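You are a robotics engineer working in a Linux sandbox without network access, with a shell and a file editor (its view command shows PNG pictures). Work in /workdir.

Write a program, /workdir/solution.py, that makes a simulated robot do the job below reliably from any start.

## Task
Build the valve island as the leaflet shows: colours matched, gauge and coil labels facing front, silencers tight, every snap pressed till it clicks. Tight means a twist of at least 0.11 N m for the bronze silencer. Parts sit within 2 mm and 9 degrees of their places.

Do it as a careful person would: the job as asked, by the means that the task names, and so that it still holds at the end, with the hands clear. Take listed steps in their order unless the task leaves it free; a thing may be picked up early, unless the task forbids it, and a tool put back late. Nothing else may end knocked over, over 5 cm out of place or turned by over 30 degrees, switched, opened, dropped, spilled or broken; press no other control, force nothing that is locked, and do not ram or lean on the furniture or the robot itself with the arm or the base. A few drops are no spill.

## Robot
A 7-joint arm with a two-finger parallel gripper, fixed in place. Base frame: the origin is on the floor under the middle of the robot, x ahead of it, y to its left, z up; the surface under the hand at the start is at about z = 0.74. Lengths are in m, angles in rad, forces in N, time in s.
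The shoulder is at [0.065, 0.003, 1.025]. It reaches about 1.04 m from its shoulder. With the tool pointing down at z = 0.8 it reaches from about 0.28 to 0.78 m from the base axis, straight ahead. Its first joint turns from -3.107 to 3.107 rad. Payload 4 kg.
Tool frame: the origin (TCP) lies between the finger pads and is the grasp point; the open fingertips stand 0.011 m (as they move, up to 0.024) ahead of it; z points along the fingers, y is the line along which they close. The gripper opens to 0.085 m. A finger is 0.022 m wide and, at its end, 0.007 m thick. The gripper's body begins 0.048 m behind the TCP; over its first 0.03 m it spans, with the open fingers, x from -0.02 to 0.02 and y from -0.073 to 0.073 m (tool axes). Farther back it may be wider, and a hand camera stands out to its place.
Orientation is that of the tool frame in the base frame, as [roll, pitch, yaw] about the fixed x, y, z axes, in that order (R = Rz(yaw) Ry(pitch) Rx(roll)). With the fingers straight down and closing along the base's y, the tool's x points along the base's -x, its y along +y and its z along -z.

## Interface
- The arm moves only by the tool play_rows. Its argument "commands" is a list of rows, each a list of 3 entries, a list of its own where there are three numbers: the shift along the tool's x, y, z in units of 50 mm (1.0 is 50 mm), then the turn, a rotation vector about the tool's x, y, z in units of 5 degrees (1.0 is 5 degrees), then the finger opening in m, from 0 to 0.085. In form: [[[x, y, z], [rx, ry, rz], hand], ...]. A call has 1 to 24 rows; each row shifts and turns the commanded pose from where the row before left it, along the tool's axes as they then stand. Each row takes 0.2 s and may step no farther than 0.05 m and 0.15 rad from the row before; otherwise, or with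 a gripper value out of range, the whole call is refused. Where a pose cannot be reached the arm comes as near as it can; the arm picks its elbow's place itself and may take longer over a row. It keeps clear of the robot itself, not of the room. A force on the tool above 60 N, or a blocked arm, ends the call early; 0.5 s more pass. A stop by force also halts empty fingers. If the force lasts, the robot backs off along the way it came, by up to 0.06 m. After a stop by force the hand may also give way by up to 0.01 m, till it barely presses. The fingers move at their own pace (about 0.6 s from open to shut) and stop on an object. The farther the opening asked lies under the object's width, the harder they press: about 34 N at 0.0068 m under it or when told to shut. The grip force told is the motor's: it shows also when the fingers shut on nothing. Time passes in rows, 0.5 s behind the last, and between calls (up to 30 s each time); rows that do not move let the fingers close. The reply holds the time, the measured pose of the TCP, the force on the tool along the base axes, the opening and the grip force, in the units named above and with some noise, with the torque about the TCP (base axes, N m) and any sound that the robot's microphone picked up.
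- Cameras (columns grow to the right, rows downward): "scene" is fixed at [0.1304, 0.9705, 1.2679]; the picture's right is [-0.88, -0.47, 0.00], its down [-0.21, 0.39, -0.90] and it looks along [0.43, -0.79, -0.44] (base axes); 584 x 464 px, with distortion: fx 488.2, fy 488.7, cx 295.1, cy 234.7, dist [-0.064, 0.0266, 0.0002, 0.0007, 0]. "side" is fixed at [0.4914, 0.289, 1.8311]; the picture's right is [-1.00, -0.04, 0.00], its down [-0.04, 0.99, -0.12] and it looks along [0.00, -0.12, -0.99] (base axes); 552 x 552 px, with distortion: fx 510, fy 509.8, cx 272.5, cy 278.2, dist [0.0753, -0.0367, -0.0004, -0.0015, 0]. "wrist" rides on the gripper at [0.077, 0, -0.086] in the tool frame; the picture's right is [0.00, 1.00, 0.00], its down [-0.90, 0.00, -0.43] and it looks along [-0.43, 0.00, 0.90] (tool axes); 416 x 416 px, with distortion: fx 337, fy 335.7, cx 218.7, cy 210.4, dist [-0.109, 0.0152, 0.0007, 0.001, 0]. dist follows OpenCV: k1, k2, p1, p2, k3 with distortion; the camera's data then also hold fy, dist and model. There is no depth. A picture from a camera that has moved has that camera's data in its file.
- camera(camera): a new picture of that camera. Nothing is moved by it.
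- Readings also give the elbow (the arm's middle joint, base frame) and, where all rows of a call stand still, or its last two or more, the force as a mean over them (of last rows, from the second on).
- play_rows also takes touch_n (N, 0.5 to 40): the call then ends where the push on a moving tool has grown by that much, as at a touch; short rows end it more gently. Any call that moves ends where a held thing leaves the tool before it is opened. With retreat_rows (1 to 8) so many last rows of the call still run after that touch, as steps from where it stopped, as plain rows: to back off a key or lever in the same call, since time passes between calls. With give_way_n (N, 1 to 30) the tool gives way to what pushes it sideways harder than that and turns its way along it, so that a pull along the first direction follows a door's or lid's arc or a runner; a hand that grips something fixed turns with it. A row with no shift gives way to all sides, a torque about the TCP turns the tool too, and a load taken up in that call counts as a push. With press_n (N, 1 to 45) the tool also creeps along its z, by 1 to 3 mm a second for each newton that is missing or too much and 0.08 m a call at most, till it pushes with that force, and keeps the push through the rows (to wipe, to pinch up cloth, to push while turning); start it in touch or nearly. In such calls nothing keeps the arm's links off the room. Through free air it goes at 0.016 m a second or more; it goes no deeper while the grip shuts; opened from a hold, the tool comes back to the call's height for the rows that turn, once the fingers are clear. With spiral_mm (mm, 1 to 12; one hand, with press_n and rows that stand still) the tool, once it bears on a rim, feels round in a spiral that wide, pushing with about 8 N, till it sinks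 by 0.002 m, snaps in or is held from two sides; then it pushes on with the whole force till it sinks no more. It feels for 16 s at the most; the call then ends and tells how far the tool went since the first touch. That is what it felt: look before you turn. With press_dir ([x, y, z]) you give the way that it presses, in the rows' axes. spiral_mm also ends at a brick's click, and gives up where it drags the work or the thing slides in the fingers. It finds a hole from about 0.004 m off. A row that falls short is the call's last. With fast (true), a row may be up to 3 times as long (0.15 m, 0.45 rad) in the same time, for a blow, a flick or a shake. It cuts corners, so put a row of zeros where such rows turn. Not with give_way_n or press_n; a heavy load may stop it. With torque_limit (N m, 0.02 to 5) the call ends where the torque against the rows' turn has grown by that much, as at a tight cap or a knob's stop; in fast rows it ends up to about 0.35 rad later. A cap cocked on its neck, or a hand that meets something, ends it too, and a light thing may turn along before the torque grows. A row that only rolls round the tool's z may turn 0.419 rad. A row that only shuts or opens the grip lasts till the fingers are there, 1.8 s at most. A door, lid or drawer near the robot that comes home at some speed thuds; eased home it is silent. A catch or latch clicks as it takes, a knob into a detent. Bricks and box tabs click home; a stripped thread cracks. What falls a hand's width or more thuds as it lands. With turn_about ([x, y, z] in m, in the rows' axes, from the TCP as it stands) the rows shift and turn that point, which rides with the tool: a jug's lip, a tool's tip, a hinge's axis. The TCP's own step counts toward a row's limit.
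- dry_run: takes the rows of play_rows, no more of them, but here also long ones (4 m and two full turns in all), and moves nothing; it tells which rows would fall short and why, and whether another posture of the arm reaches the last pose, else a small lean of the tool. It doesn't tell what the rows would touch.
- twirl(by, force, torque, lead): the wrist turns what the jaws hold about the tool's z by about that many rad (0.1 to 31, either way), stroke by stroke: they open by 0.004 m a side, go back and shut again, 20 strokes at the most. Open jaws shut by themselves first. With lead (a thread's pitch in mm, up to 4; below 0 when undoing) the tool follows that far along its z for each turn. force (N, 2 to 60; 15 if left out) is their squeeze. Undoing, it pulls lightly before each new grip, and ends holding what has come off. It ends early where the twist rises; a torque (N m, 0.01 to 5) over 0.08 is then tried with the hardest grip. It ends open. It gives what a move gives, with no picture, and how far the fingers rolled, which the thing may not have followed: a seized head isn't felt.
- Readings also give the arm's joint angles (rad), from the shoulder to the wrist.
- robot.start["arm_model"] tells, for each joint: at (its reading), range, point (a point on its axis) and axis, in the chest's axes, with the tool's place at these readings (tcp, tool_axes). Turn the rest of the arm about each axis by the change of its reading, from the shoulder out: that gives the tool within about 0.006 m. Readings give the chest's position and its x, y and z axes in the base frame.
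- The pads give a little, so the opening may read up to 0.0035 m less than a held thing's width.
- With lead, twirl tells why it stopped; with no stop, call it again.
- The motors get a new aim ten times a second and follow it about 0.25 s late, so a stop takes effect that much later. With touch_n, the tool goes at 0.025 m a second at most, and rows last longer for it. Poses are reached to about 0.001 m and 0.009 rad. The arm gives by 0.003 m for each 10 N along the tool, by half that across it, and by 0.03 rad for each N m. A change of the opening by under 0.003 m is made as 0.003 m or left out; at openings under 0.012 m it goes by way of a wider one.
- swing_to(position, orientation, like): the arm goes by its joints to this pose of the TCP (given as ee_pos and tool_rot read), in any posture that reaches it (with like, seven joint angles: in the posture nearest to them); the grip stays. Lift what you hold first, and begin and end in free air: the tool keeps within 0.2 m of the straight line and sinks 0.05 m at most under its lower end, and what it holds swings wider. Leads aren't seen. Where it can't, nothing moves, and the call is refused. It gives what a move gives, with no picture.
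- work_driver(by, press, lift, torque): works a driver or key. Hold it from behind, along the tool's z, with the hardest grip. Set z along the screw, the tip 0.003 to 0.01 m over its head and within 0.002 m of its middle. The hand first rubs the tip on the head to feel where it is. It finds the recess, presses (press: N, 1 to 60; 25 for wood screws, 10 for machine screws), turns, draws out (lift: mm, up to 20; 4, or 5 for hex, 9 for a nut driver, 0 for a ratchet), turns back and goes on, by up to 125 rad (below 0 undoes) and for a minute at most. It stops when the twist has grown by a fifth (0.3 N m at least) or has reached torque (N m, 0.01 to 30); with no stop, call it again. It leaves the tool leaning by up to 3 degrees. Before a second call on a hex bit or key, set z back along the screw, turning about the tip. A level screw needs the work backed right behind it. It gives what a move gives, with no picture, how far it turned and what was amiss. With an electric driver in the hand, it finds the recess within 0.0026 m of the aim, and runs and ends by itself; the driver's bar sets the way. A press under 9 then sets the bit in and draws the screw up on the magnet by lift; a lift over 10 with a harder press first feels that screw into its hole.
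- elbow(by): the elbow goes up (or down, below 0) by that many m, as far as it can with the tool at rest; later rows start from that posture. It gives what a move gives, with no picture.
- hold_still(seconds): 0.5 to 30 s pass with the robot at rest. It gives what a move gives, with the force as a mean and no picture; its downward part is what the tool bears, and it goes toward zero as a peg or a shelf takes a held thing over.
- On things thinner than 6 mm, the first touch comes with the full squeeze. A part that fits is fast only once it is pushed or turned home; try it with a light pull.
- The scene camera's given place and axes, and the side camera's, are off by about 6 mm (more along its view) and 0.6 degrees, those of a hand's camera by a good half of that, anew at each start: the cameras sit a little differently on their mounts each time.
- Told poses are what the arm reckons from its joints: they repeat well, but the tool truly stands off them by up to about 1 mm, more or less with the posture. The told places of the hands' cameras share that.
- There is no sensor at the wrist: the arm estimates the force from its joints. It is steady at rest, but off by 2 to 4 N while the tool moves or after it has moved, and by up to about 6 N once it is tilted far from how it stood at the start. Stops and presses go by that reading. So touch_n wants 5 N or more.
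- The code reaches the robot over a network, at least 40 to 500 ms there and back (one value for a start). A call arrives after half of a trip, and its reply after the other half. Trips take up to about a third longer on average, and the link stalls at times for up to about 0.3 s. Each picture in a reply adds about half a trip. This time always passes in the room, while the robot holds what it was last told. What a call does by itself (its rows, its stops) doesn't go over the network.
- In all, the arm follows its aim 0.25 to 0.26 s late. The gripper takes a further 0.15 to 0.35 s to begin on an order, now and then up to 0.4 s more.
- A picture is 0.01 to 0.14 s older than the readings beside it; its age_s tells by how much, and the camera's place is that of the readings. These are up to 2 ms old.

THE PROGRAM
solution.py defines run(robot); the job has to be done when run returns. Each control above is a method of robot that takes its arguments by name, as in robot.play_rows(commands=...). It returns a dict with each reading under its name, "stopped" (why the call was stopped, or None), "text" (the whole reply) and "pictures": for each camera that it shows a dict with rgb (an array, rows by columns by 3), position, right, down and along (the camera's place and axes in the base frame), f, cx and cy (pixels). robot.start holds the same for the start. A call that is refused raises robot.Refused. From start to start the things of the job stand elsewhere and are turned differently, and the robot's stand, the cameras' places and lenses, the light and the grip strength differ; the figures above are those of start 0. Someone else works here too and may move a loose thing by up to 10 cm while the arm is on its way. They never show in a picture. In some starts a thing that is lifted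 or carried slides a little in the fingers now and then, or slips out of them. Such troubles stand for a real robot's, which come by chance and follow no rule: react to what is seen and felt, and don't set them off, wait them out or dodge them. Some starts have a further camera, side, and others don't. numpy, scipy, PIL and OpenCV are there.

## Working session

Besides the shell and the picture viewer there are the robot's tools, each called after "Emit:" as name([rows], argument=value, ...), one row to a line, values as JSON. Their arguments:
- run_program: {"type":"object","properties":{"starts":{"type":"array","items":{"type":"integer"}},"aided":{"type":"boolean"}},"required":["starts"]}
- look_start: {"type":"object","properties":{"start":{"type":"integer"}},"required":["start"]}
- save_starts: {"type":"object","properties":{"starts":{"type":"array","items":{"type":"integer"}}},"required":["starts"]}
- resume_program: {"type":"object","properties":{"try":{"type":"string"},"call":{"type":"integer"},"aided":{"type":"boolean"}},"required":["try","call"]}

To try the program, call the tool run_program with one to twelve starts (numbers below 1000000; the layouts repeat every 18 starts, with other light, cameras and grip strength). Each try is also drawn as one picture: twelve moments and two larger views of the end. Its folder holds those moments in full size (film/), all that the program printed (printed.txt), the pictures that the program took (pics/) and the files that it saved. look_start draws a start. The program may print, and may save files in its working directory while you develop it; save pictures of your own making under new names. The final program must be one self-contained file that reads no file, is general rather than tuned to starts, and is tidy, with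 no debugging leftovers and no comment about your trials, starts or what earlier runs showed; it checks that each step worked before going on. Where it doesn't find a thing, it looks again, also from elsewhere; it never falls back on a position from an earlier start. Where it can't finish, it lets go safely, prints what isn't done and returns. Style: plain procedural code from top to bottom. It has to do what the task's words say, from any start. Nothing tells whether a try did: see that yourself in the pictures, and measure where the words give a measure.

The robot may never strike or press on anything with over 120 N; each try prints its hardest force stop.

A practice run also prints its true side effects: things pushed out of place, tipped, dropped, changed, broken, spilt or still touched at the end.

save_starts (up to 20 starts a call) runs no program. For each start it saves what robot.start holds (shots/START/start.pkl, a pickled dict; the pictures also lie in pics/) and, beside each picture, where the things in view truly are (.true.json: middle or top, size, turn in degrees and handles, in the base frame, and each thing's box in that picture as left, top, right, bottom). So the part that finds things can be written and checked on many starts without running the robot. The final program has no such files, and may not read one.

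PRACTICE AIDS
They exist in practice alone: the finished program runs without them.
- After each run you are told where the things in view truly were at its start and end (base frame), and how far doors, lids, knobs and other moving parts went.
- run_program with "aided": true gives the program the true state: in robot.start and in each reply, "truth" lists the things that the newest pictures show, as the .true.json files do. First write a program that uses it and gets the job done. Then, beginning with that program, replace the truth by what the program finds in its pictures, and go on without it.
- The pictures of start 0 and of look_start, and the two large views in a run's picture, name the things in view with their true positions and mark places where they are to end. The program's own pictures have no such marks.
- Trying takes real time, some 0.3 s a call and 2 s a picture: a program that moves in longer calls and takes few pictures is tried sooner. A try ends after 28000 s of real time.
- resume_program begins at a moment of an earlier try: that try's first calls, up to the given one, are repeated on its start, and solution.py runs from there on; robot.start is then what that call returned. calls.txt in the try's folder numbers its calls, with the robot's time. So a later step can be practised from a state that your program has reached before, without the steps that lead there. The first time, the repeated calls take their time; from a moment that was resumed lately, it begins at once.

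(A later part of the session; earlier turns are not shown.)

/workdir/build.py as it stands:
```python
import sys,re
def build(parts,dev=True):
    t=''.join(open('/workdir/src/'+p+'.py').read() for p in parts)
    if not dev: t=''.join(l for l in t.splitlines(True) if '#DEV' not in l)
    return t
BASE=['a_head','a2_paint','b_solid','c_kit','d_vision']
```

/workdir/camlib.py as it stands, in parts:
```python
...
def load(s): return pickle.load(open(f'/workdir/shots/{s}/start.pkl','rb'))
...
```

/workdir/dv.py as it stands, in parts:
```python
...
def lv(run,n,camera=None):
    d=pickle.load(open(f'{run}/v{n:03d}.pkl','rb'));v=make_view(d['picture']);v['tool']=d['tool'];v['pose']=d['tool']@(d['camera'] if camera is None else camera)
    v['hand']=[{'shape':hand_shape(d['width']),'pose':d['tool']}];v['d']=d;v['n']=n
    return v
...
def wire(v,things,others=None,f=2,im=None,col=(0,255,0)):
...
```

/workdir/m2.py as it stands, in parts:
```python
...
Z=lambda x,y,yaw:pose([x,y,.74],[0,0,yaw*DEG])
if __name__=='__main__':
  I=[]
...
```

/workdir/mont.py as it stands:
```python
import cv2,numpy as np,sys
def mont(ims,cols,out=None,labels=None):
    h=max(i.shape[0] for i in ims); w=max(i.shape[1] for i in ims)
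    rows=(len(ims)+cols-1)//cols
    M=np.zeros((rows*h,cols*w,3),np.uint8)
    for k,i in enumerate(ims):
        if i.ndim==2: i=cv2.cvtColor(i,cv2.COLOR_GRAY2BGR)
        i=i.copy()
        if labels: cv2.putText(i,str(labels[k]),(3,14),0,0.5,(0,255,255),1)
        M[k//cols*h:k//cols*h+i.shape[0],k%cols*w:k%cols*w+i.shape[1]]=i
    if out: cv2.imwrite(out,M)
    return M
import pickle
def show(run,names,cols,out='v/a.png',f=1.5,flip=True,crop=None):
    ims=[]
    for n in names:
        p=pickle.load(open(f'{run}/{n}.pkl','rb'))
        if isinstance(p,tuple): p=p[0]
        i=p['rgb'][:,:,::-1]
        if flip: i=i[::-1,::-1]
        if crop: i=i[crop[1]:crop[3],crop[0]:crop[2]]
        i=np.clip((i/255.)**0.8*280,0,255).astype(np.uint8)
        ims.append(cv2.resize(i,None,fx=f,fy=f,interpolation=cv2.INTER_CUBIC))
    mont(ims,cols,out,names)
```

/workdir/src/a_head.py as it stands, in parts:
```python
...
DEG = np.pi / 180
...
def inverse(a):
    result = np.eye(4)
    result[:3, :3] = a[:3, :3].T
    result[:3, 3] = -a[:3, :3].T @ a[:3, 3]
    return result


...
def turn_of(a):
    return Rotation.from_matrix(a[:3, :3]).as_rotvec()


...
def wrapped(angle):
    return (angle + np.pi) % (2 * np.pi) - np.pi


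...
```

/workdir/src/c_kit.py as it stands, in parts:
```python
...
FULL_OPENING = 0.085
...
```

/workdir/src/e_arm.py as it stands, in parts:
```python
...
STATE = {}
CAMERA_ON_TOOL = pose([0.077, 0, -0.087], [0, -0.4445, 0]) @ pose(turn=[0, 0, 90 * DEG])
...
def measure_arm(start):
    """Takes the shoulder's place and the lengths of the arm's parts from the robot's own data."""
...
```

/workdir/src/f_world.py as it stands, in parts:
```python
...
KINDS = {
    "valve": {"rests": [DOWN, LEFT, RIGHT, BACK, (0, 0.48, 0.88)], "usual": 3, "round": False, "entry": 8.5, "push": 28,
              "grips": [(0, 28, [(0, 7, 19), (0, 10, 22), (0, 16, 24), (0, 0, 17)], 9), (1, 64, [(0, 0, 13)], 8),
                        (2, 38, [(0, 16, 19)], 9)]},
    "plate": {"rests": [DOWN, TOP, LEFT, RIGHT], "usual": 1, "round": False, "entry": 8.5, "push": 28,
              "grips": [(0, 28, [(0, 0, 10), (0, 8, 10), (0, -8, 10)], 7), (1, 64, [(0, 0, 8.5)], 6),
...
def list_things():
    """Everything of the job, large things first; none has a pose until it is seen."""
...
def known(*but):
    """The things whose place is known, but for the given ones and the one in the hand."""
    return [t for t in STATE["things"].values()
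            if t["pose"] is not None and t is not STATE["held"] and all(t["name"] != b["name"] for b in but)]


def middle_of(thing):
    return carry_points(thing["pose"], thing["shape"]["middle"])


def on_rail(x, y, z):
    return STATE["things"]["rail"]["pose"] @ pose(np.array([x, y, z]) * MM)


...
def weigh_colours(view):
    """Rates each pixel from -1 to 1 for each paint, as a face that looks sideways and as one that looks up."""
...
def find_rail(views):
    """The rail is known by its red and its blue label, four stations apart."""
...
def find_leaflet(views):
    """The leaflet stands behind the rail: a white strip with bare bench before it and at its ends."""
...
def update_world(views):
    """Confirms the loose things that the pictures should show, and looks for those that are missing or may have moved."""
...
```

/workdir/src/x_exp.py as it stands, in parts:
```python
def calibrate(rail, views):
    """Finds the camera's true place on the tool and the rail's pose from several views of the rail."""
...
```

```bash
cd /workdir && cat src/f_world.py src/dev.py src/x_run.py dv.py
```

```text
# ---------------------------------------------------------------- what lies where

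DOWN, TOP, LEFT, RIGHT, FRONT, BACK = (0, 0, -1), (0, 0, 1), (-1, 0, 0), (1, 0, 0), (0, -1, 0), (0, 1, 0)

# rests: the sides on which a thing may lie, the usual ones first; usual: how many those are.
# grips: the axis along which the fingers close, the width there, the points to hold and how far the tips pass them.
# entry: the height over its seat at which a part first meets the rail; push: the force that takes it home.
KINDS = {
    "valve": {"rests": [DOWN, LEFT, RIGHT, BACK, (0, 0.48, 0.88)], "usual": 3, "round": False, "entry": 8.5, "push": 28,
              "grips": [(0, 28, [(0, 7, 19), (0, 10, 22), (0, 16, 24), (0, 0, 17)], 9), (1, 64, [(0, 0, 13)], 8),
                        (2, 38, [(0, 16, 19)], 9)]},
    "plate": {"rests": [DOWN, TOP, LEFT, RIGHT], "usual": 1, "round": False, "entry": 8.5, "push": 28,
              "grips": [(0, 28, [(0, 0, 10), (0, 8, 10), (0, -8, 10)], 7), (1, 64, [(0, 0, 8.5)], 6),
                        (2, 17, [(0, 0, 8.5)], 9)]},
    "coil": {"rests": [DOWN, TOP, LEFT, RIGHT, BACK, FRONT], "usual": 1, "round": False, "entry": 35, "push": 10,
             "grips": [(0, 24, [(0, 0, 16), (0, 0, 22)], 8), (1, 36, [(0, -5, 14)], 7), (2, 28, [(0, 0, 14)], 8)]},
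    "cap": {"rests": [DOWN, TOP, FRONT], "usual": 1, "round": True, "entry": 7.5, "push": 18,
            "grips": [(0, 17, [(0, 0, 6.5)], 4.5)]},
    "silencer": {"rests": [FRONT, TOP], "usual": 0, "round": True, "entry": 8, "push": 8,
                 "grips": [(0, 20, [(0, 0, 27)], 10)]},
    "gauge": {"rests": [BACK, FRONT, (0.94, 0, -0.33), (-0.94, 0, -0.33)], "usual": 0, "round": False, "entry": 17,
              "push": 26, "grips": [(0, 40, [(0, 0, 31)], 10), (1, 24, [(0, 0, 31)], 8)]},
    "fitting": {"rests": [FRONT, TOP], "usual": 1, "round": True, "entry": 17, "push": 24,
                "grips": [(0, 18.5, [(0, 0, 13)], 9)]},
    "holder": {"rests": [DOWN], "usual": 1, "round": False},
}


def list_things():
    """Everything of the job, large things first; none has a pose until it is seen."""
    listed = [("rail", "rail", "alloy", rail_shape()), ("leaflet", "leaflet", "white", leaflet_shape())]
    listed += [(f"{c} valve", "valve", c, valve_shape(c)) for c in COLOURS]
    listed += [(f"holder {k}", "holder", "white", holder_shape()) for k in (1, 2)]
    listed += [(f"silencer {k}", "silencer", "bronze", silencer_shape()) for k in (1, 2)]
    listed += [("gauge", "gauge", "black", gauge_shape()), ("blanking plate", "plate", "black", plate_shape())]
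    listed += [(f"coil {k}", "coil", "black", coil_shape()) for k in (1, 2, 3, 4)]
    listed += [("fitting", "fitting", "white", fitting_shape())]
    listed += [(f"{c} cap", "cap", c, cap_shape(c)) for c in COLOURS]
    return {name: {"name": name, "kind": kind, "paint": paint, "shape": s, "pose": None, "fixed": kind not in KINDS,
                   "upset": False} for name, kind, paint, s in listed}


def known(*but):
    """The things whose place is known, but for the given ones and the one in the hand."""
    return [t for t in STATE["things"].values()
            if t["pose"] is not None and t is not STATE["held"] and all(t["name"] != b["name"] for b in but)]


def middle_of(thing):
    return carry_points(thing["pose"], thing["shape"]["middle"])


def on_rail(x, y, z):
    return STATE["things"]["rail"]["pose"] @ pose(np.array([x, y, z]) * MM)


def resting(s, side, heading, place):
    """The pose of a shape that lies on one side, with its middle over the place."""
    tip = Rotation.align_vectors([DOWN], [side])[0].as_rotvec()
    a = pose(turn=[0, 0, heading]) @ pose(turn=tip)
    offset = carry_points(a, s["middle"])
    offset[2] = carry_points(a, s["corners"])[:, 2].min()
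    return placed(a, place - offset)


def on_work_area(points):
    """Whether points lie on the part of the bench where the kit can be."""
    local = carry_points(inverse(on_rail(0, 0, 0)), points)
    return ((np.abs(local[..., 0]) < 0.64) & (local[..., 1] < 0.33) & (points[..., 0] > 0.235)
            & (np.linalg.norm(points[..., :2] - STATE["shoulder"][:2], axis=-1) < 0.98))


GRID = 4


def grid_rays(view):
    rows, columns = view["rgb"].shape[:2]
    pixels = np.stack(np.meshgrid(np.arange(0, columns, GRID), np.arange(0, rows, GRID)), -1) + (GRID - 1) / 2
    return pixels, rays_of(view, pixels)


def cover_of(view, things):
    """The pixels that the things cover, with a margin."""
    pixels, rays = grid_rays(view)
    hit = np.isfinite(cast(things, view["pose"][:3, 3], rays)[0]).reshape(pixels.shape[:2]).astype(np.uint8)
    hit = cv2.resize(hit, view["rgb"].shape[1::-1], interpolation=cv2.INTER_NEAREST)
    return cv2.dilate(hit, np.ones((7, 7), np.uint8)) > 0


def weigh_colours(view):
    """Rates each pixel from -1 to 1 for each paint, as a face that looks sideways and as one that looks up."""
    pixels, _ = grid_rays(view)
    size = view["rgb"].shape[1::-1]
    view["area"] = np.ones(size[::-1], bool)
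    if STATE["things"]["rail"]["pose"] is not None:
        area = on_work_area(on_level(view, pixels, STATE["bench"])).reshape(pixels.shape[:2])
        view["area"] = cv2.resize(area.astype(np.uint8), size, interpolation=cv2.INTER_NEAREST) > 0
    bare = view["area"] & ~cover_of(view, view["hand"] + known())
    if bare.mean() < 0.03:
        bare[:] = True
    colour = view["rgb"] / np.median(view["rgb"][bare], 0)
    view["colour"] = colour.astype(np.float32)
    tint = (colour - colour.mean(2, keepdims=True)) / (colour.sum(2, keepdims=True) + 0.3)
    strength = np.linalg.norm(tint, axis=2)
    level = np.log(colour.mean(2) + 0.02).astype(np.float32)
    shade = np.zeros_like(level)
    for band in (0.35, 0.2):
        bench = (bare & (strength < 0.05) & (np.abs(level - shade) < band)).astype(np.float32)
        total, share = (cv2.resize(cv2.GaussianBlur(m[::GRID, ::GRID], (0, 0), 7), size) for m in (bench * level, bench))
        shade = total / (share + 0.01)
    level = level - shade
    coloured = np.clip((strength - 0.07) / 0.03, 0, 1)
    gains = np.zeros((len(PAINTS), 2, *level.shape), np.float32)
    for k, faces in enumerate(zip(PAINT_SIDE, PAINT_TOP)):
        for up, paint in enumerate(faces):
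            own = (paint - paint.mean()) / (paint.sum() + 0.3)
            if np.linalg.norm(own) > 0.1:
                along = tint @ unit(own)
                gains[k, up] = np.clip(np.minimum((along - 0.075) / 0.04, (along / (strength + 1e-6) - 0.88) / 0.05), -1, 1)
            else:
                expected = np.log(paint.mean())
                beyond = np.sign(expected) * level - min(abs(expected) / 3, 0.35)
                gains[k, up] = np.clip(beyond / 0.12, -1, 1) * min(1, abs(expected) / 0.7) * (1 - coloured) - coloured
    view["gains"] = gains


def visible_skin(thing, view, others, most=400):
    """Points of the thing's skin that the camera sees: their places, areas and ratings, and the share seen."""
    s, a, eye = thing["shape"], thing["pose"], view["pose"][:3, 3]
    points, normals = carry_points(a, s["skin"]), s["skin_normal"] @ a[:3, :3].T
    facing = np.sum(unit(eye - points) * normals, 1)
    index = np.flatnonzero(facing > 0.1)
    stride = 1 + len(index) // most
    index = index[::stride]
    rays, distance = unit(points[index] - eye), np.linalg.norm(points[index] - eye, axis=1)
    own = cast([thing], eye, rays)[0] > distance - 0.03 * MM
    index, rays, distance = index[own], rays[own], distance[own]
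    area = s["skin_area"][index] * facing[index] * stride
    seen = inside_picture(view, project(view, points[index]), 2) & (cast(others, eye, rays)[0] > distance - 1 * MM)
    index = index[seen]
    return points[index], area[seen], (s["skin_paint"][index], (normals[index, 2] > 0.5).astype(int)), area[seen].sum() / area.sum()


def gains_at(view, gains, face, points):
    pixels = project(view, points)
    inside = inside_picture(view, pixels, 0)
    column, row = np.where(inside[..., None], pixels + 0.5, 0).astype(int).T
    return gains[face[0], face[1], row.T, column.T] * inside


def in_sight(thing, view):
    return inside_picture(view, project(view, middle_of(thing)), -0.5 * thing["shape"]["radius"] * view["lens"][0, 0]
                          / np.linalg.norm(middle_of(thing) - view["pose"][:3, 3]))


def colour_match(thing, views, others):
    """How well the pictures have the thing's colours, from -1 to 1, and the largest share of it that one shows."""
    gain, total, best = 0.0, 1e-9, 0.0
    for view in views:
        points, area, face, share = visible_skin(thing, view, view["hand"] + others)
        level = np.abs(np.log(np.where(face[1][:, None], PAINT_TOP[face[0]], PAINT_SIDE[face[0]]))).max(1)
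        gain += np.sum(area * gains_at(view, view["gains"], face, points))
        total += np.sum(area * np.minimum(level / 0.7, 1))
        best = max(best, share)
    return gain / total, best


FLAT = [6 * MM, 6 * MM, 0.02 * MM, 1e-4, 1e-4, 0.15]
FREE = [5 * MM, 5 * MM, 5 * MM, 0.2, 0.2, 0.2]


def neighbours(thing, reach=0.12):
    centre = middle_of(thing)
    return [t for t in known(thing) if np.linalg.norm(middle_of(t) - centre) < t["shape"]["radius"] + reach]


def assess(thing, at, views, spread=FLAT):
    """Fits the thing to the pictures from a first pose, and rates the fit by edges and colours."""
    trial = dict(thing, pose=at)
    views = [v for v in views if in_sight(trial, v)]
    views = sorted(views, key=lambda v: np.linalg.norm(v["pose"][:3, 3] - at[:3, 3]))[:3]
    others = neighbours(trial)
    trial["edges"] = refine(trial, views, others, spread, reaches=(5, 3, 1.5))
    trial["colours"], trial["seen"] = colour_match(trial, views, others)
    trial["merit"] = trial["edges"] + trial["colours"]
    return trial


def is_convincing(trial):
    return trial["seen"] > 0.45 and trial["edges"] > 0.5 and trial["colours"] > 0.3 and trial["merit"] > 1.1


def guesses_at(thing, view, gains, pixel, sides, level):
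    """The most likely poses of a thing that lies on a level and shows at a pixel."""
    s, kind = thing["shape"], KINDS[thing["kind"]]
    steps = np.linspace(-1, 1, 11) * np.clip(0.6 * s["radius"], 8 * MM, 25 * MM)
    shifts = np.array([(x, y, 0) for x in steps for y in steps])
    guesses = []
    for side in sides:
        height = carry_points(resting(s, side, 0, np.zeros(3)), s["middle"])[2]
        place = on_level(view, [pixel], level + 1.3 * height)[0] - 1.3 * height * UP
        headings = [0] if kind["round"] and side in (DOWN, TOP) else np.arange(24) * 15 * DEG
        scored = []
        for heading in headings:
            a = resting(s, side, heading, place)
            points, area, face, _ = visible_skin({"shape": s, "pose": a}, view, [], 200)
            score = gains_at(view, gains, face, points + shifts[:, None]) @ area
            scored.append((score.max(), pose(shifts[score.argmax()]) @ a))
        guesses += [g for k, g in enumerate(scored) if g[0] >= max(scored[k - 1][0], scored[(k + 1) % len(scored)][0])]
    guesses.sort(key=lambda g: -g[0])
    return [a for score, a in guesses[:5] if score > max(0, 0.6 * guesses[0][0])]


def blobs_of(view, paint, free, level):
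    """Patches of a paint among the free pixels: their area in square metres, their middle pixel and their place."""
    gain = view["gains"][PAINT_INDEX[paint]]
    patch = ((gain[1] > 0.3) & free).astype(np.uint8)
    count, _, stats, centres = cv2.connectedComponentsWithStats(cv2.morphologyEx(patch, cv2.MORPH_OPEN, np.ones((3, 3))))
    if count < 2:
        return []
    places = on_level(view, centres[1:], level)
    areas = stats[1:, 4] * (np.linalg.norm(places - view["pose"][:3, 3], axis=1) / view["lens"][0, 0]) ** 2
    return [b for b in zip(areas, centres[1:], places) if b[0] > 40 * MM ** 2]


def find_rail(views):
    """The rail is known by its red and its blue label, four stations apart."""
    rail, level = STATE["things"]["rail"], STATE["bench"] + RAIL_TOP * MM
    red, blue = ([b[2] for v in views for b in blobs_of(v, c, ~cover_of(v, v["hand"]), level) if b[0] < 900 * MM ** 2]
                 for c in ("red", "blue"))
    best = (0.3, None)
    for a, b in [(a, b) for a in red for b in blue if abs(np.linalg.norm(a - b) - 0.184) < 0.012]:
        guess = pose((a + b) / 2, [0, 0, np.arctan2(*(b - a)[1::-1])]) @ pose([0, 40 * MM, -RAIL_TOP * MM])
        best = max(best, (colour_match(dict(rail, pose=guess), views, [])[0], guess), key=lambda g: g[0])
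    rail["pose"] = best[1]
    if rail["pose"] is not None:
        refine(rail, [v for v in views if in_sight(rail, v)], [], FLAT, reaches=(8, 5, 3))
    return rail["pose"] is not None


def find_leaflet(views):
    """The leaflet stands behind the rail: a white strip with bare bench before it and at its ends."""
    leaflet = STATE["things"]["leaflet"]
    strip = np.arange(-205, 206, 10)
    white = [(x, 0.57 * z - 1, z) for x in strip for z in (6, 12)] + [(x, 0.57 * z, z) for x in (-204, 204) for z in range(20, 90, 6)]
    bare = [(x, y, 0) for x in strip for y in (-6, -14)] + [(x, 0.57 * z, z) for x in (-222, 222) for z in range(20, 90, 6)]
    points, sign = np.array(white + bare) * MM, np.array([1] * len(white) + [-1] * len(bare))
    shifts = np.array([(x, y, 0) for x in np.arange(-350, 351, 14) for y in np.arange(130, 381, 7)]) * MM
    maps = [(v, v["gains"] * ~cover_of(v, v["hand"] + known())) for v in views]
    best = (-np.inf, None)
    for heading in np.arange(-24, 25, 2) * DEG:
        spread = carry_points(on_rail(0, 0, 0), carry_points(pose(turn=[0, 0, heading]), points) + shifts[:, None])
        score = sum(gains_at(v, gains, (PAINT_INDEX["white"], 1), spread) @ sign for v, gains in maps)
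        best = max(best, (score.max(), on_rail(0, 0, 0) @ pose(shifts[score.argmax()], [0, 0, heading])), key=lambda g: g[0])
    leaflet["pose"] = best[1]
    refine(leaflet, views, known(leaflet), FLAT, reaches=(8, 5, 3))


def accept(thing, trial):
    dev_accept(thing, trial)  #DEV
    thing["pose"] = trial["pose"]


def look_in_holders(views, wanted):
    """Looks whether the wanted silencers and the gauge stand in the holders' holes."""
    holes = [t["pose"] @ pose([x * MM, 0, HOLDER_TOP * MM]) for t in known() if t["kind"] == "holder" for x in HOLDER_HOLES]
    for thing in [t for t in wanted if t["kind"] in ("silencer", "gauge")]:
        free = [h for h in holes if all(np.linalg.norm((t["pose"] - h)[:3, 3]) > 12 * MM for t in known(thing))]
        turns = [0] if KINDS[thing["kind"]]["round"] else np.arange(8) * 45 * DEG
        trials = [assess(thing, h @ pose(turn=[0, 0, turn]), views, [1 * MM, 1 * MM] + FLAT[2:]) for h in free for turn in turns]
        trials = [t for t in trials if is_convincing(t)]
        if trials:
            accept(thing, max(trials, key=lambda t: t["merit"]))
            wanted[:] = [t for t in wanted if t is not thing]


def claim_patches(views, wanted, paint):
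    """Gives the patches of a paint that no known thing explains to the wanted things that fit them."""
    tried = []
    for view in views:
        view["free"] = view["area"] & ~cover_of(view, view["hand"] + known())
    while any(t["paint"] == paint for t in wanted):
        blobs = [(k, *b) for k, v in enumerate(views) for b in blobs_of(v, paint, v["free"], STATE["bench"] + 15 * MM)]
        blobs = [b for b in blobs if sum(np.linalg.norm(b[3] - p) < 12 * MM for _, p in tried) < 2
                 and all(k != b[0] or np.linalg.norm(b[3] - p) > 5 * MM for k, p in tried)]
        if not blobs or len(tried) > 30:
            return
        k, area, pixel, place = max(blobs, key=lambda b: b[1])
        tried.append((k, place))
        near = [t for t in wanted if t["paint"] == paint and t["shape"]["radius"] ** 2 > area / 5
                and (t["pose"] is None or np.linalg.norm(middle_of(t) - place) < 0.14)]
        near = {t["kind"]: t for t in sorted(near, key=lambda t: t["pose"] is None)}
        gains, trials = views[k]["gains"] * views[k]["free"], []
        for thing in near.values():
            kind = KINDS[thing["kind"]]
            sides = kind["rests"] if thing["upset"] else kind["rests"][:kind["usual"]]
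            trials += [assess(thing, a, views) for a in guesses_at(thing, views[k], gains, pixel, sides, STATE["bench"])]
        trials = [t for t in trials if is_convincing(t)]
        if trials:
            best = max(trials, key=lambda t: t["merit"] + 10 * t["shape"]["radius"])
            thing = STATE["things"][best["name"]]
            accept(thing, best)
            wanted[:] = [t for t in wanted if t is not thing]
            look_in_holders(views, wanted if thing["kind"] == "holder" else [])
            for view in views:
                view["free"] &= ~cover_of(view, neighbours(thing, 0.03) + [thing])


def update_world(views):
    """Confirms the loose things that the pictures should show, and looks for those that are missing or may have moved."""
    for view in views:
        weigh_colours(view)
    wanted = []
    for thing in [t for t in STATE["things"].values() if not t["fixed"] and t is not STATE["held"]]:
        if thing["pose"] is not None and any(in_sight(thing, v) for v in views):
            trial = assess(thing, thing["pose"], views, thing.get("spread", FLAT))
            if is_convincing(trial):
                thing["pose"] = trial["pose"] if trial["seen"] > 0.7 else thing["pose"]
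                continue
            if trial["seen"] > 0.6:
                dev_lost(thing, trial)  #DEV
                thing["pose"] = None
        wanted.append(thing)
    look_in_holders(views, [t for t in wanted if t["pose"] is None])
    for paint in COLOURS + ["white", "bronze", "black"]:
        claim_patches(views, wanted, paint)


import pickle, time  #DEV
DEV = {"n": 0, "tag": "", "t0": time.time()}  #DEV
def dev_keep(picture, view):  #DEV
    DEV["n"] += 1; view["n"] = DEV["n"]  #DEV
    world = {k: t["pose"] for k, t in STATE.get("things", {}).items()}  #DEV
    pickle.dump(dict(picture=picture, tool=view["tool"], width=STATE["width"], camera=STATE["camera"], tag=DEV["tag"], world=world, held=(STATE["held"]["name"], STATE["held"].get("in_hand")) if STATE.get("held") else None, bench=STATE.get("bench"), t=STATE["reply"]["t"]), open(f"v{DEV['n']:03d}.pkl", "wb"))  #DEV
def log(*a):  #DEV
    with np.printoptions(suppress=True, precision=4, linewidth=200):  #DEV
        print(f"[{STATE['reply']['t']:.0f}s v{DEV['n']}]", *a, file=DEV.setdefault("f", open("log.txt", "a")), flush=True)  #DEV
def tell(tag, r=None):  #DEV
    r = r or STATE["reply"]  #DEV
    skip = ("t", "ee_pos", "tool_rot", "ft_force", "ft_torque", "width", "finger_force", "joint angles", "elbow", "chest position", "chest axes", "text", "pictures", "truth", "joints allow a turn about the tool's z of")  #DEV
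    log(tag, r["ee_pos"], "F", r["ft_force"], "T", r["ft_torque"], "w", r["width"], r["finger_force"], {k: v for k, v in r.items() if k not in skip and v is not None} or "")  #DEV
def dev_accept(thing, t):  #DEV
    log("  found", thing["name"], middle_of(t), "up", t["pose"][2, :3].round(2), "yaw", round(np.arctan2(t["pose"][1, 0], t["pose"][0, 0]) / DEG), "e/c/s", round(t["edges"], 2), round(t["colours"], 2), round(t["seen"], 2))  #DEV
def dev_lost(thing, t):  #DEV
    log("  lost", thing["name"], middle_of(t), "e/c/s", round(t["edges"], 2), round(t["colours"], 2), round(t["seen"], 2))  #DEV
def run(robot):
    STATE.update(robot=robot, opening=FULL_OPENING, camera=CAMERA_ON_TOOL, things=list_things(), held=None, bench=0.74)
    take_reading(robot.start)
    measure_arm(robot.start)
    goal = tool_pose([0.47, 0.41 if robot.start["ee_pos"][1] > 0.07 else -0.27, 1.05], 0)
    take_reading(robot.swing_to(position=goal[:3, 3].tolist(), orientation=Rotation.from_matrix(goal[:3, :3]).as_euler("xyz").tolist(), like=(posture_for(goal) * [1, 1, 1, 1, -1, 1, -1]).tolist()))
    views = []
    ys = [0.41, 0.07, -0.27] if goal[1, 3] > 0 else [-0.27, 0.07, 0.41]
    for y, x, lean in [(y, 0.36, 0) for y in ys] + [(y, 0.62, 30) for y in ys[::-1]]:
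        move(tool_for_view(np.array([x, y, 0.74]), 0, lean * DEG, 0.44 if lean == 0 else 0.38)); views.append(take_view()); weigh_colours(views[-1])
    find_rail(views); rail = STATE["things"]["rail"]; log(rail["pose"][:3, 3])
    views = []
    for x, h, l in [(-100, 70, 0), (-100, -10, 25), (0, 0, 0), (100, 10, 25), (100, -70, 0)]:
        travel(tool_for_view(carry_points(rail["pose"], [x * MM, 0, 0.03]), h * DEG, l * DEG, 0.2)); views.append(take_view()); weigh_colours(views[-1])
    calibrate(rail, views)
import os; os.environ['OPENBLAS_NUM_THREADS']='1'
import sys,glob,pickle; sys.path.insert(0,'/workdir')
from build import *
from mont import mont
_parts=BASE+['e_arm']+[p for p in ['f_world','g_plan','h_job'] if os.path.exists(f'/workdir/src/{p}.py')]
for _p in _parts: exec(compile(open(f'/workdir/src/{_p}.py').read(),f'/workdir/src/{_p}.py','exec'))
np.set_printoptions(suppress=True,precision=4,linewidth=170)
DEV={'tag':''}
def log(*a): print(*a)
def last(k=-1): return sorted(glob.glob('/workdir/runs/*'))[k]
def rundir(n): return glob.glob(f'/workdir/runs/{n:03d}_*')[0]
def lv(run,n,camera=None):
    d=pickle.load(open(f'{run}/v{n:03d}.pkl','rb'));v=make_view(d['picture']);v['tool']=d['tool'];v['pose']=d['tool']@(d['camera'] if camera is None else camera)
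    v['hand']=[{'shape':hand_shape(d['width']),'pose':d['tool']}];v['d']=d;v['n']=n
    return v
def img(v,f=2): 
    return cv2.resize(np.clip((v['d']['picture']['rgb'][:,:,::-1]/255)**.8*270,0,255).astype(np.uint8),None,fx=f,fy=f,interpolation=cv2.INTER_CUBIC)
def wire(v,things,others=None,f=2,im=None,col=(0,255,0)):
    im=img(v,f) if im is None else im; eye=v['pose'][:3,3]
    for t in things:
        s,a=t['shape'],t['pose'];tw=carry_points(inverse(a),eye)-s['edge']
        l,r=np.sum(tw*s['edge_left'],1)>0,np.sum(tw*s['edge_right'],1)>0
        P=carry_points(a,s['edge'][np.where(s['edge_smooth'],l!=r,l|r)])
        d=cast(things+(others or []),eye,unit(P-eye))[0]
        for p in project(v,P[d>np.linalg.norm(P-eye,axis=1)-.3e-3]):
            q=np.round((p+.5)*f-.5).astype(int)
            if 0<=q[0]<im.shape[1] and 0<=q[1]<im.shape[0]: im[q[1],q[0]]=col; im[q[1]-1,q[0]]=col
    return im
```

```bash
cd /workdir && cat src/x_exp.py mont.py; ls runs; python -c "
import json
d=json.load(open('shots/1/pics/000_scene.true.json'))
print(json.dumps(d)[:2500])"; ls shots/1/pics
```

```text
def calibrate(rail, views):
    """Finds the camera's true place on the tool and the rail's pose from several views of the rail."""
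    marks = []
    for view in views:
        trial = dict(rail)
        if refine(trial, [view], view["hand"], [8 * MM] * 3 + [0.015] * 3, reaches=(12, 8, 5, 3, 2)) > 0.5:
            marks.append(edge_marks(view, trial, view["hand"], 1.5))
    first = rail["pose"]

    def unpack(x):
        return CAMERA_ON_TOOL @ pose(x[:3], x[3:6]), pose(x[6:9]) @ first @ pose(turn=[0, 0, x[9]])

    def errors(x):
        camera, a = unpack(x)
        return np.concatenate([mark_errors(m, pose(x[10 + 3 * k:13 + 3 * k]) @ a, m["view"]["tool"] @ camera)
                               for k, m in enumerate(marks)])

    spread = np.array([4 * MM] * 3 + [0.008] * 3 + [20 * MM] * 3 + [0.1] + [0.03 * MM] * 3 * len(marks))
    x = np.zeros(len(spread))
    for tolerance in (10, 3, 1, 1):
        x = settle(errors, np.concatenate([m["weight"] for m in marks]), spread, x, tolerance)
    STATE["camera"], rail["pose"] = unpack(x)
    log("cal", len(marks), x[:6], rail["pose"][:3, 3], turn_of(rail["pose"]) / DEG, np.median(np.abs(errors(x))))


def travel(goal, height=0.87):
    here = STATE["tool"]
    top = max(height, here[2, 3], goal[2, 3])
    return move(placed(here, [*here[:2, 3], top]), placed(goal, [*goal[:2, 3], top]), goal)


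def grasp_pose(a, point, over, width, lean=0):
    t = tool_pose([0, 0, 0], 90 * DEG, lean)
    return a @ placed(t, np.array(point) * MM + t[:3, 2] * (over * MM - tip_reach(width * MM)))


def begin(robot):
    STATE.update(robot=robot, opening=FULL_OPENING, camera=CAMERA_ON_TOOL, things={})
    take_reading(robot.start)
    measure_arm(robot.start)


def look_at(thing, heading, lean=0, d=0.17):
    travel(tool_for_view(carry_points(thing["pose"], thing["shape"]["middle"]), heading, lean, d))
    v = take_view()
    a = refine(thing, [v], v["hand"], [5 * MM, 5 * MM, 1e-5, 1e-5, 1e-5, 0.1])
    log("look", a, thing["pose"][:3, 3], turn_of(thing["pose"]) / DEG)


def fetch(thing, point, over, width, lean=0, gap=10):
    g = grasp_pose(thing["pose"], point, over, width, lean)
    STATE["opening"] = (width + gap) * MM
    travel(raised(g, 0.03)); move_exactly(raised(g, 0.03)); move(g, step=0.015, touch_n=8); tell("down")
    set_fingers(0); tell("shut")
    thing["in_hand"] = inverse(STATE["tool"]) @ thing["pose"]
    move(raised(g, 0.03), step=0.015); tell("up")


def bring(thing, target, above, offset=(0, 0, 0)):
    travel(raised(target @ inverse(thing["in_hand"]), 0.03 + above), 0.9)
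    v = take_view()
    thing["pose"] = v["tool"] @ thing["in_hand"]
    before = thing["pose"]
    rail = dict(STATE["things"]["rail"])
    a = refine(thing, [v], v["hand"] + [rail], [3 * MM, 1 * MM, 1 * MM, .01, .1, .01], v["tool"])
    b = refine(rail, [v], v["hand"] + [thing], [1 * MM] * 2 + [1e-5] * 4, reaches=(3, 2))
    thing["in_hand"] = inverse(v["tool"]) @ thing["pose"]
    log("in hand", a, (thing["pose"] - before)[:3, 3], turn_of(thing["pose"] @ inverse(before)) / DEG, "rail", b, (rail["pose"] - STATE["things"]["rail"]["pose"])[:3, 3])
    g = pose(offset) @ target @ inverse(thing["in_hand"])
    move_exactly(raised(g, above))
    return g


def rel(tag, g):
    r = STATE["reply"]
    log("   ", tag, ((STATE["tool"] - g)[:3, 3] / MM).round(1), STATE["force"], STATE["width"], (r["stopped"] or "")[:70], {k: v for k, v in r.items() if not k.startswith("stopped") and k not in ("t", "mean force", "ee_pos", "tool_rot", "ft_force", "ft_torque", "width", "finger_force", "joint angles", "elbow", "chest position", "chest axes", "text", "pictures", "truth", "joints allow a turn about the tool's z of")} or "")


def probe(g, above, offs, f=6):
    for o in offs:
        h = pose(np.array([*o, 0]) * MM) @ g
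        move(raised(STATE["tool"], above - (STATE["tool"] - g)[2, 3])); move_exactly(raised(h, above))
        move(raised(h, -0.002), step=0.003, touch_n=f); rel(f"probe {o}", g)


def push_home(g, below=12, forces=(8, 14, 20, 28, 36)):
    move(raised(g, -0.003), step=0.003, touch_n=6); rel("touch", g)
    for f in forces:
        play(still_rows(6), press_n=f); rel(f"press {f}", g)


def release(width, g):
    move(raised(STATE["tool"], 0.002)); rel("eased", g)
    set_fingers((width + 8) * MM); rel("open", g)
    move(raised(STATE["tool"], 0.05)); rel("left", g)


import cv2,numpy as np,sys
def mont(ims,cols,out=None,labels=None):
    h=max(i.shape[0] for i in ims); w=max(i.shape[1] for i in ims)
    rows=(len(ims)+cols-1)//cols
    M=np.zeros((rows*h,cols*w,3),np.uint8)
    for k,i in enumerate(ims):
        if i.ndim==2: i=cv2.cvtColor(i,cv2.COLOR_GRAY2BGR)
        i=i.copy()
        if labels: cv2.putText(i,str(labels[k]),(3,14),0,0.5,(0,255,255),1)
        M[k//cols*h:k//cols*h+i.shape[0],k%cols*w:k%cols*w+i.shape[1]]=i
    if out: cv2.imwrite(out,M)
    return M
import pickle
def show(run,names,cols,out='v/a.png',f=1.5,flip=True,crop=None):
    ims=[]
    for n in names:
        p=pickle.load(open(f'{run}/{n}.pkl','rb'))
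        if isinstance(p,tuple): p=p[0]
        i=p['rgb'][:,:,::-1]
        if flip: i=i[::-1,::-1]
        if crop: i=i[crop[1]:crop[3],crop[0]:crop[2]]
        i=np.clip((i/255.)**0.8*280,0,255).astype(np.uint8)
        ims.append(cv2.resize(i,None,fx=f,fy=f,interpolation=cv2.INTER_CUBIC))
    mont(ims,cols,out,names)
002_start1
003_start9
004_start9
005_start9
006_start9
007_start9
008_start9
009_start1
009_start10
009_start12
009_start14
009_start15
009_start16
009_start17
009_start2
009_start6
009_start8
{"time_s": 0.0, "things": [{"name": "black solenoid coil", "centre": [0.472, 0.323, 0.754], "size": [0.024, 0.036, 0.028], "yaw": -122.0, "tilt": 0, "foot_top_z": [0.74, 0.768], "box": [297, 299, 322, 326]}, {"name": "black solenoid coil", "centre": [0.53, 0.312, 0.754], "size": [0.024, 0.036, 0.028], "yaw": -126.0, "tilt": 0, "foot_top_z": [0.74, 0.768], "box": [265, 290, 288, 316]}, {"name": "black solenoid coil", "centre": [0.479, -0.025, 0.754], "size": [0.024, 0.036, 0.028], "yaw": -71.0, "tilt": 0, "foot_top_z": [0.74, 0.768], "box": [349, 227, 368, 243]}, {"name": "black solenoid coil", "centre": [0.516, -0.115, 0.754], "size": [0.024, 0.036, 0.028], "yaw": -98.0, "tilt": 0, "foot_top_z": [0.74, 0.768], "box": [342, 212, 361, 227]}, {"name": "red clamp valve", "centre": [0.714, 0.491, 0.769], "size": [0.028, 0.064, 0.059], "yaw": -93.0, "tilt": 0, "foot_top_z": [0.74, 0.799], "box": [82, 314, 135, 360]}, {"name": "red coil cap", "centre": [0.515, 0.217, 0.747], "size": [0.017, 0.017, 0.014], "yaw": 133.0, "tilt": 0, "foot_top_z": [0.74, 0.753], "box": [301, 279, 311, 290]}, {"name": "yellow clamp valve", "centre": [0.653, 0.401, 0.769], "size": [0.028, 0.064, 0.059], "yaw": -111.0, "tilt": 0, "foot_top_z": [0.74, 0.799], "box": [159, 294, 202, 337]}, {"name":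 "yellow coil cap", "centre": [0.724, 0.1, 0.747], "size": [0.017, 0.017, 0.014], "yaw": 52.0, "tilt": 0, "foot_top_z": [0.74, 0.753], "box": [224, 241, 233, 251]}, {"name": "green clamp valve", "centre": [0.673, -0.097, 0.769], "size": [0.028, 0.064, 0.059], "yaw": -96.0, "tilt": 0, "foot_top_z": [0.74, 0.799], "box": [271, 198, 300, 223]}, {"name": "green coil cap", "centre": [0.734, 0.144, 0.747], "size": [0.017, 0.017, 0.014], "yaw": 16.0, "tilt": 0, "foot_top_z": [0.74, 0.753], "box": [209, 249, 218, 258]}, {"name": "blue clamp valve", "centre": [0.633, -0.187, 0.769], "size": [0.028, 0.064, 0.059], "yaw": -81.0, "tilt": 0, "foot_top_z": [0.74, 0.799], "box": [299, 189, 326, 214]}, {"name": "blue coil cap", "centre": [0.485, 0.537, 0.747], "size": [0.017, 0.017, 0.014], "yaw": -82.0, "tilt": 0, "foot_top_z": [0.74, 0.753], "box": [236, 394, 251, 413]}, {"name": "black blanking plate", "centre": [0.637, -0.255, 0.748], "size": [0.028, 0.064, 0.017], "yaw": -5.0, "tilt": 0, "foot_top_z": [0.74, 0.757], "box": [314, 194, 329, 203]}, {"name": "bronze silencer", "centre": [0.765, 0.38, 0.78], "size": [0.023, 0.02, 0.049], "yaw": -90.0, "tilt": 0, "foot_top_z": [0.756, 0.805], "box": [117, 270, 1
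000_scene.json
000_scene.png
000_scene.true.json
000_side.json
000_side.png
000_side.true.json
000_wrist.json
000_wrist.png
000_wrist.true.json
```

View /workdir/start0/pics/000_scene.png

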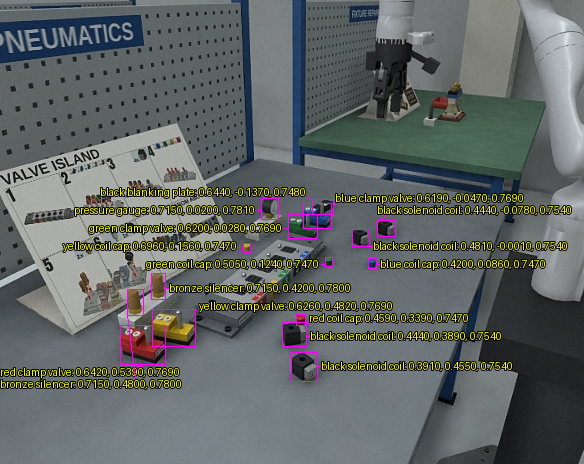

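```bash
cd /workdir && cat > t_det.py <<'EOF'
exec(open('/workdir/dv.py').read())
import json,time
_src=open('/workdir/src/x_exp.py').read()
if 'calibrate' not in globals(): exec(_src[:_src.index('def travel')])
VERB=False
def dev_accept(thing,t):
    if VERB: print("  found", thing["name"], middle_of(t), "up", t["pose"][2, :3].round(2), "yaw", round(np.arctan2(t["pose"][1, 0], t["pose"][0, 0]) / DEG), "e/c/s", round(t["edges"], 2), round(t["colours"], 2), round(t["seen"], 2))
    thing['ecs']=(round(t["edges"], 2), round(t["colours"], 2), round(t["seen"], 2))
def dev_lost(thing,t): print("  lost", thing["name"], middle_of(t), "e/c/s", round(t["edges"], 2), round(t["colours"], 2), round(t["seen"], 2))
def truth(n):
    out={}
    for f in glob.glob(f'/workdir/shots/{n%18}/pics/000_*.true.json'):
        for t in json.load(open(f))['things']: out[(t['name'],tuple(t['centre']))]=t
    return list(out.values())
def prep(n,run=None):
    run=run or f'/workdir/runs/009_start{n}'
    st=pickle.load(open(f'/workdir/shots/{n%18}/start.pkl','rb'))
    STATE.update(opening=FULL_OPENING, camera=CAMERA_ON_TOOL, things=list_things(), held=None, bench=0.74)
    measure_arm(st)
    cf=f'/tmp/cal_{os.path.basename(run)}.pkl'
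    rail=STATE['things']['rail']
    if os.path.exists(cf): STATE['camera'],rail['pose']=pickle.load(open(cf,'rb'))
    else:
        vs=[lv(run,k,CAMERA_ON_TOOL) for k in range(1,7)]
        for v in vs: weigh_colours(v)
        find_rail(vs)
        cs=[lv(run,k,CAMERA_ON_TOOL) for k in range(7,12)]
        for v in cs: weigh_colours(v)
        calibrate(rail,cs)
        pickle.dump((STATE['camera'],rail['pose']),open(cf,'wb'))
    STATE['bench']=rail['pose'][2,3]
    vs=[lv(run,k,STATE['camera']) for k in range(1,12)]
    for v in vs: weigh_colours(v)
    return vs
def kind_of(name):
    for k in ('valve','plate','cap','coil','silencer','gauge'):
        if name.endswith(k): return k
def compare(n):
    tr=truth(n);out=[]
    for t in STATE['things'].values():
        if t['kind'] in('rail','leaflet'): continue
        if t['pose'] is None: out.append(f"MISSING {t['name']}"); continue
        c=[q for q in tr if kind_of(q['name'])==t['kind'] and (t['kind'] not in('valve','cap') or q['name'].startswith(t['paint']))]
        if not c: out.append(f"{t['name']} {middle_of(t).round(3)} {t.get('ecs')}");continue
        q=min(c,key=lambda q:np.linalg.norm(q['centre']-middle_of(t)))
        d=(middle_of(t)-q['centre'])*1000; yaw=np.arctan2(t['pose'][1,0],t['pose'][0,0])/DEG
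        dy=0 if KINDS[t['kind']]['round'] or q['tilt']>5 else wrapped((yaw-q['yaw'])*DEG)/DEG
        if t['kind']=='plate': dy=wrapped(2*dy*DEG)/2/DEG
        if np.linalg.norm(d)>2 or abs(dy)>3 or q['tilt']>5 or sum(t['ecs'][:2])<1.3: out.append(f"{t['name']} d={d.round(1)} dyaw={dy:.0f} tilt={q['tilt']} {t['ecs']}")
    return out
def pic(vs,out='v/a.png',ks=range(6),f=1.5):
    mont([wire(v,known(),v['hand'],f=f)[::-1,::-1] for v in [vs[k] for k in ks]],3,out)
if __name__=='__main__':
    for n in map(int,sys.argv[1:]):
        t0=time.time();vs=prep(n);t1=time.time()
        find_leaflet(vs[:6]);t2=time.time()
        update_world(vs);t3=time.time()
        L=inverse(on_rail(0,0,0))@STATE['things']['leaflet']['pose']
        print('==',n,f'{t1-t0:.1f} {t2-t1:.1f} {t3-t2:.1f}','leaflet',L[:3,3].round(3),(turn_of(L)/DEG).round(1)[2])
        for l in compare(n): print('   ',l)
        pic(vs,f'v/det{n}.png')
EOF
python t_det.py 1 2 2>&1 | tail -50
```

```text
cal 5 [ 0.0003  0.0022 -0.0032  0.0022 -0.0029 -0.0025] [0.6353 0.1497 0.7401] [ -0.0006  -0.0007 -90.0388] 0.2279575889836849
== 1 3.6 3.8 8.2 leaflet [0.023 0.177 0.   ] 2.3
    holder 1 [0.766 0.35  0.752] (np.float64(0.77), np.float64(0.38), np.float64(1.0))
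    holder 2 [ 0.766 -0.05   0.752] (np.float64(0.84), np.float64(0.64), np.float64(1.0))
    silencer 2 d=[ 2.3 -0.1  0.3] dyaw=0 tilt=0 (np.float64(0.62), np.float64(0.86), np.float64(1.0))
    fitting [ 0.589 -0.08   0.749] (np.float64(0.83), np.float64(0.84), np.float64(0.99))
cal 5 [ 0.0015 -0.0011  0.0016 -0.0018  0.0053 -0.0072] [0.6347 0.0998 0.7406] [  0.0006   0.0004 -90.0012] 0.1969800649883382
== 2 3.3 3.9 10.3 leaflet [0.084 0.221 0.   ] 7.0
    green valve d=[0.4 0.6 0.5] dyaw=0 tilt=90 (np.float64(0.64), np.float64(0.81), np.float64(1.0))
    MISSING holder 1
    holder 2 [ 0.765 -0.1    0.753] (np.float64(0.8), np.float64(0.57), np.float64(1.0))
    MISSING silencer 1
    MISSING silencer 2
    fitting [0.734 0.055 0.75 ] (np.float64(0.71), np.float64(0.83), np.float64(1.0))
```

```bash
cd /workdir && sed -i 's/thing\[.ecs.\]=(round(t\["edges"\], 2), round(t\["colours"\], 2), round(t\["seen"\], 2))/thing["ecs"]=tuple(round(float(t[k]),2) for k in ("edges","colours","seen"))/' t_det.py && (python t_det.py 6 8 10 12 > /tmp/a.txt 2>&1 & python t_det.py 14 15 16 17 > /tmp/b.txt 2>&1; wait; cat /tmp/a.txt /tmp/b.txt | grep -v ^cal)
```

```text
== 6 3.7 4.2 9.7 leaflet [-0.065  0.207  0.   ] 9.2
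    red valve d=[1.2 0.5 0.1] dyaw=0 tilt=90 (0.82, 0.85, 1.0)
    green valve d=[1.  0.  0.1] dyaw=0 tilt=90 (0.73, 0.84, 1.0)
    MISSING holder 1
    holder 2 [ 0.715 -0.05   0.752] (0.78, 0.61, 1.0)
    MISSING silencer 1
    MISSING silencer 2
    fitting [0.523 0.03  0.749] (0.69, 0.55, 0.97)
== 8 3.9 4.5 10.3 leaflet [0.07  0.217 0.   ] -2.2
    MISSING holder 1
    holder 2 [0.715 0.049 0.752] (0.81, 0.61, 1.0)
    MISSING silencer 1
    MISSING silencer 2
    fitting [0.751 0.224 0.749] (0.81, 0.83, 1.0)
== 10 3.9 4.5 10.8 leaflet [-0.094  0.205  0.   ] -8.0
    yellow valve d=[ 0.1 -0.3 -0.2] dyaw=0 tilt=90 (0.77, 0.79, 1.0)
    holder 1 [0.716 0.4   0.752] (0.81, 0.4, 1.0)
    holder 2 [0.715 0.    0.752] (0.78, 0.65, 1.0)
    blanking plate d=[-0.   2.1  0.4] dyaw=-1 tilt=0 (0.86, 0.89, 1.0)
    coil 1 d=[ 0.2  2.3 -0.1] dyaw=0 tilt=0 (0.86, 0.92, 1.0)
    fitting [0.679 0.222 0.749] (0.79, 0.9, 1.0)
== 12 3.9 4.6 15.3 leaflet [0.083 0.218 0.   ] -1.2
    red valve d=[ 2.2 -0.2  0.6] dyaw=0 tilt=90 (0.9, 0.87, 1.0)
    blue valve d=[ 0.6 -0.1  0.6] dyaw=0 tilt=90 (0.83, 0.88, 1.0)
    holder 1 [0.767 0.399 0.753] (0.76, 0.4, 1.0)
    holder 2 [ 0.766 -0.001  0.753] (0.72, 0.44, 1.0)
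    silencer 1 d=[ 2.2 -0.7  1. ] dyaw=0 tilt=0 (0.52, 0.91, 1.0)
    MISSING silencer 2
    MISSING blanking plate
    coil 2 d=[ 1.8 -0.5  0.8] dyaw=-1 tilt=0 (0.84, 0.9, 1.0)
    fitting [0.763 0.097 0.75 ] (0.95, 0.93, 1.0)
== 14 3.7 4.0 10.6 leaflet [-0.087  0.238 -0.   ] -6.4
    blue valve d=[0.9 0.3 0.3] dyaw=0 tilt=90 (0.79, 0.8, 1.0)
    MISSING holder 1
    holder 2 [ 0.766 -0.25   0.752] (0.87, 0.62, 1.0)
    MISSING silencer 1
    MISSING silencer 2
    fitting [ 0.464 -0.236  0.75 ] (1.0, 0.89, 1.0)
    MISSING blue cap
== 15 3.9 4.4 11.5 leaflet [-0.111  0.169  0.   ] -0.7
    green valve d=[-0.6  1.7  0.4] dyaw=0 tilt=90 (0.6, 0.76, 1.0)
    blue valve d=[0.9 1.5 1. ] dyaw=-0 tilt=0 (0.87, 0.87, 1.0)
    MISSING holder 1
    holder 2 [ 0.765 -0.149  0.753] (0.67, 0.55, 1.0)
    MISSING silencer 1
    MISSING silencer 2
    gauge d=[0.2 2.  0.5] dyaw=-0 tilt=0 (0.79, 0.83, 0.98)
    blanking plate d=[1.1 1.7 1. ] dyaw=0 tilt=0 (0.93, 0.92, 1.0)
    fitting [ 0.856 -0.197  0.75 ] (0.77, 0.72, 1.0)
== 16 4.0 4.7 9.2 leaflet [0.059 0.252 0.   ] 0.1
    green valve d=[ 0.6 -0.2  0.4] dyaw=0 tilt=90 (0.82, 0.87, 1.0)
    blue valve d=[0.3 0.4 0.4] dyaw=0 tilt=90 (0.77, 0.82, 1.0)
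    holder 1 [0.715 0.401 0.752] (0.7, 0.41, 1.0)
    holder 2 [0.715 0.001 0.752] (0.8, 0.6, 1.0)
    coil 3 d=[10.8 -1.2  0.5] dyaw=180 tilt=0 (0.57, 0.74, 1.0)
    fitting [0.678 0.205 0.75 ] (0.82, 0.86, 1.0)
== 17 4.0 4.9 11.3 leaflet [-0.031  0.217  0.   ] 3.2
    red valve d=[2.4 0.6 0.2] dyaw=1 tilt=0 (0.78, 0.85, 1.0)
    yellow valve d=[ 1.8 -0.5 -0.4] dyaw=0 tilt=90 (0.64, 0.75, 1.0)
    holder 1 [0.717 0.399 0.752] (0.75, 0.4, 1.0)
    holder 2 [ 0.716 -0.001  0.752] (0.66, 0.63, 1.0)
    silencer 1 d=[ 2.1 -0.3 -0.1] dyaw=0 tilt=0 (0.62, 0.95, 1.0)
    silencer 2 d=[ 2.4 -0.5 -0.1] dyaw=0 tilt=0 (0.5, 0.96, 1.0)
    coil 1 d=[ 2.5 -0.3 -0.3] dyaw=-1 tilt=0 (0.98, 0.93, 1.0)
    coil 2 d=[ 2.2  0.4 -0.3] dyaw=0 tilt=0 (0.94, 0.93, 1.0)
    fitting [0.729 0.174 0.749] (0.9, 0.86, 1.0)
    green cap d=[ 1.9 -0.1 -1.2] dyaw=0 tilt=0 (0.91, 0.72, 1.0)
    MISSING blue cap
```

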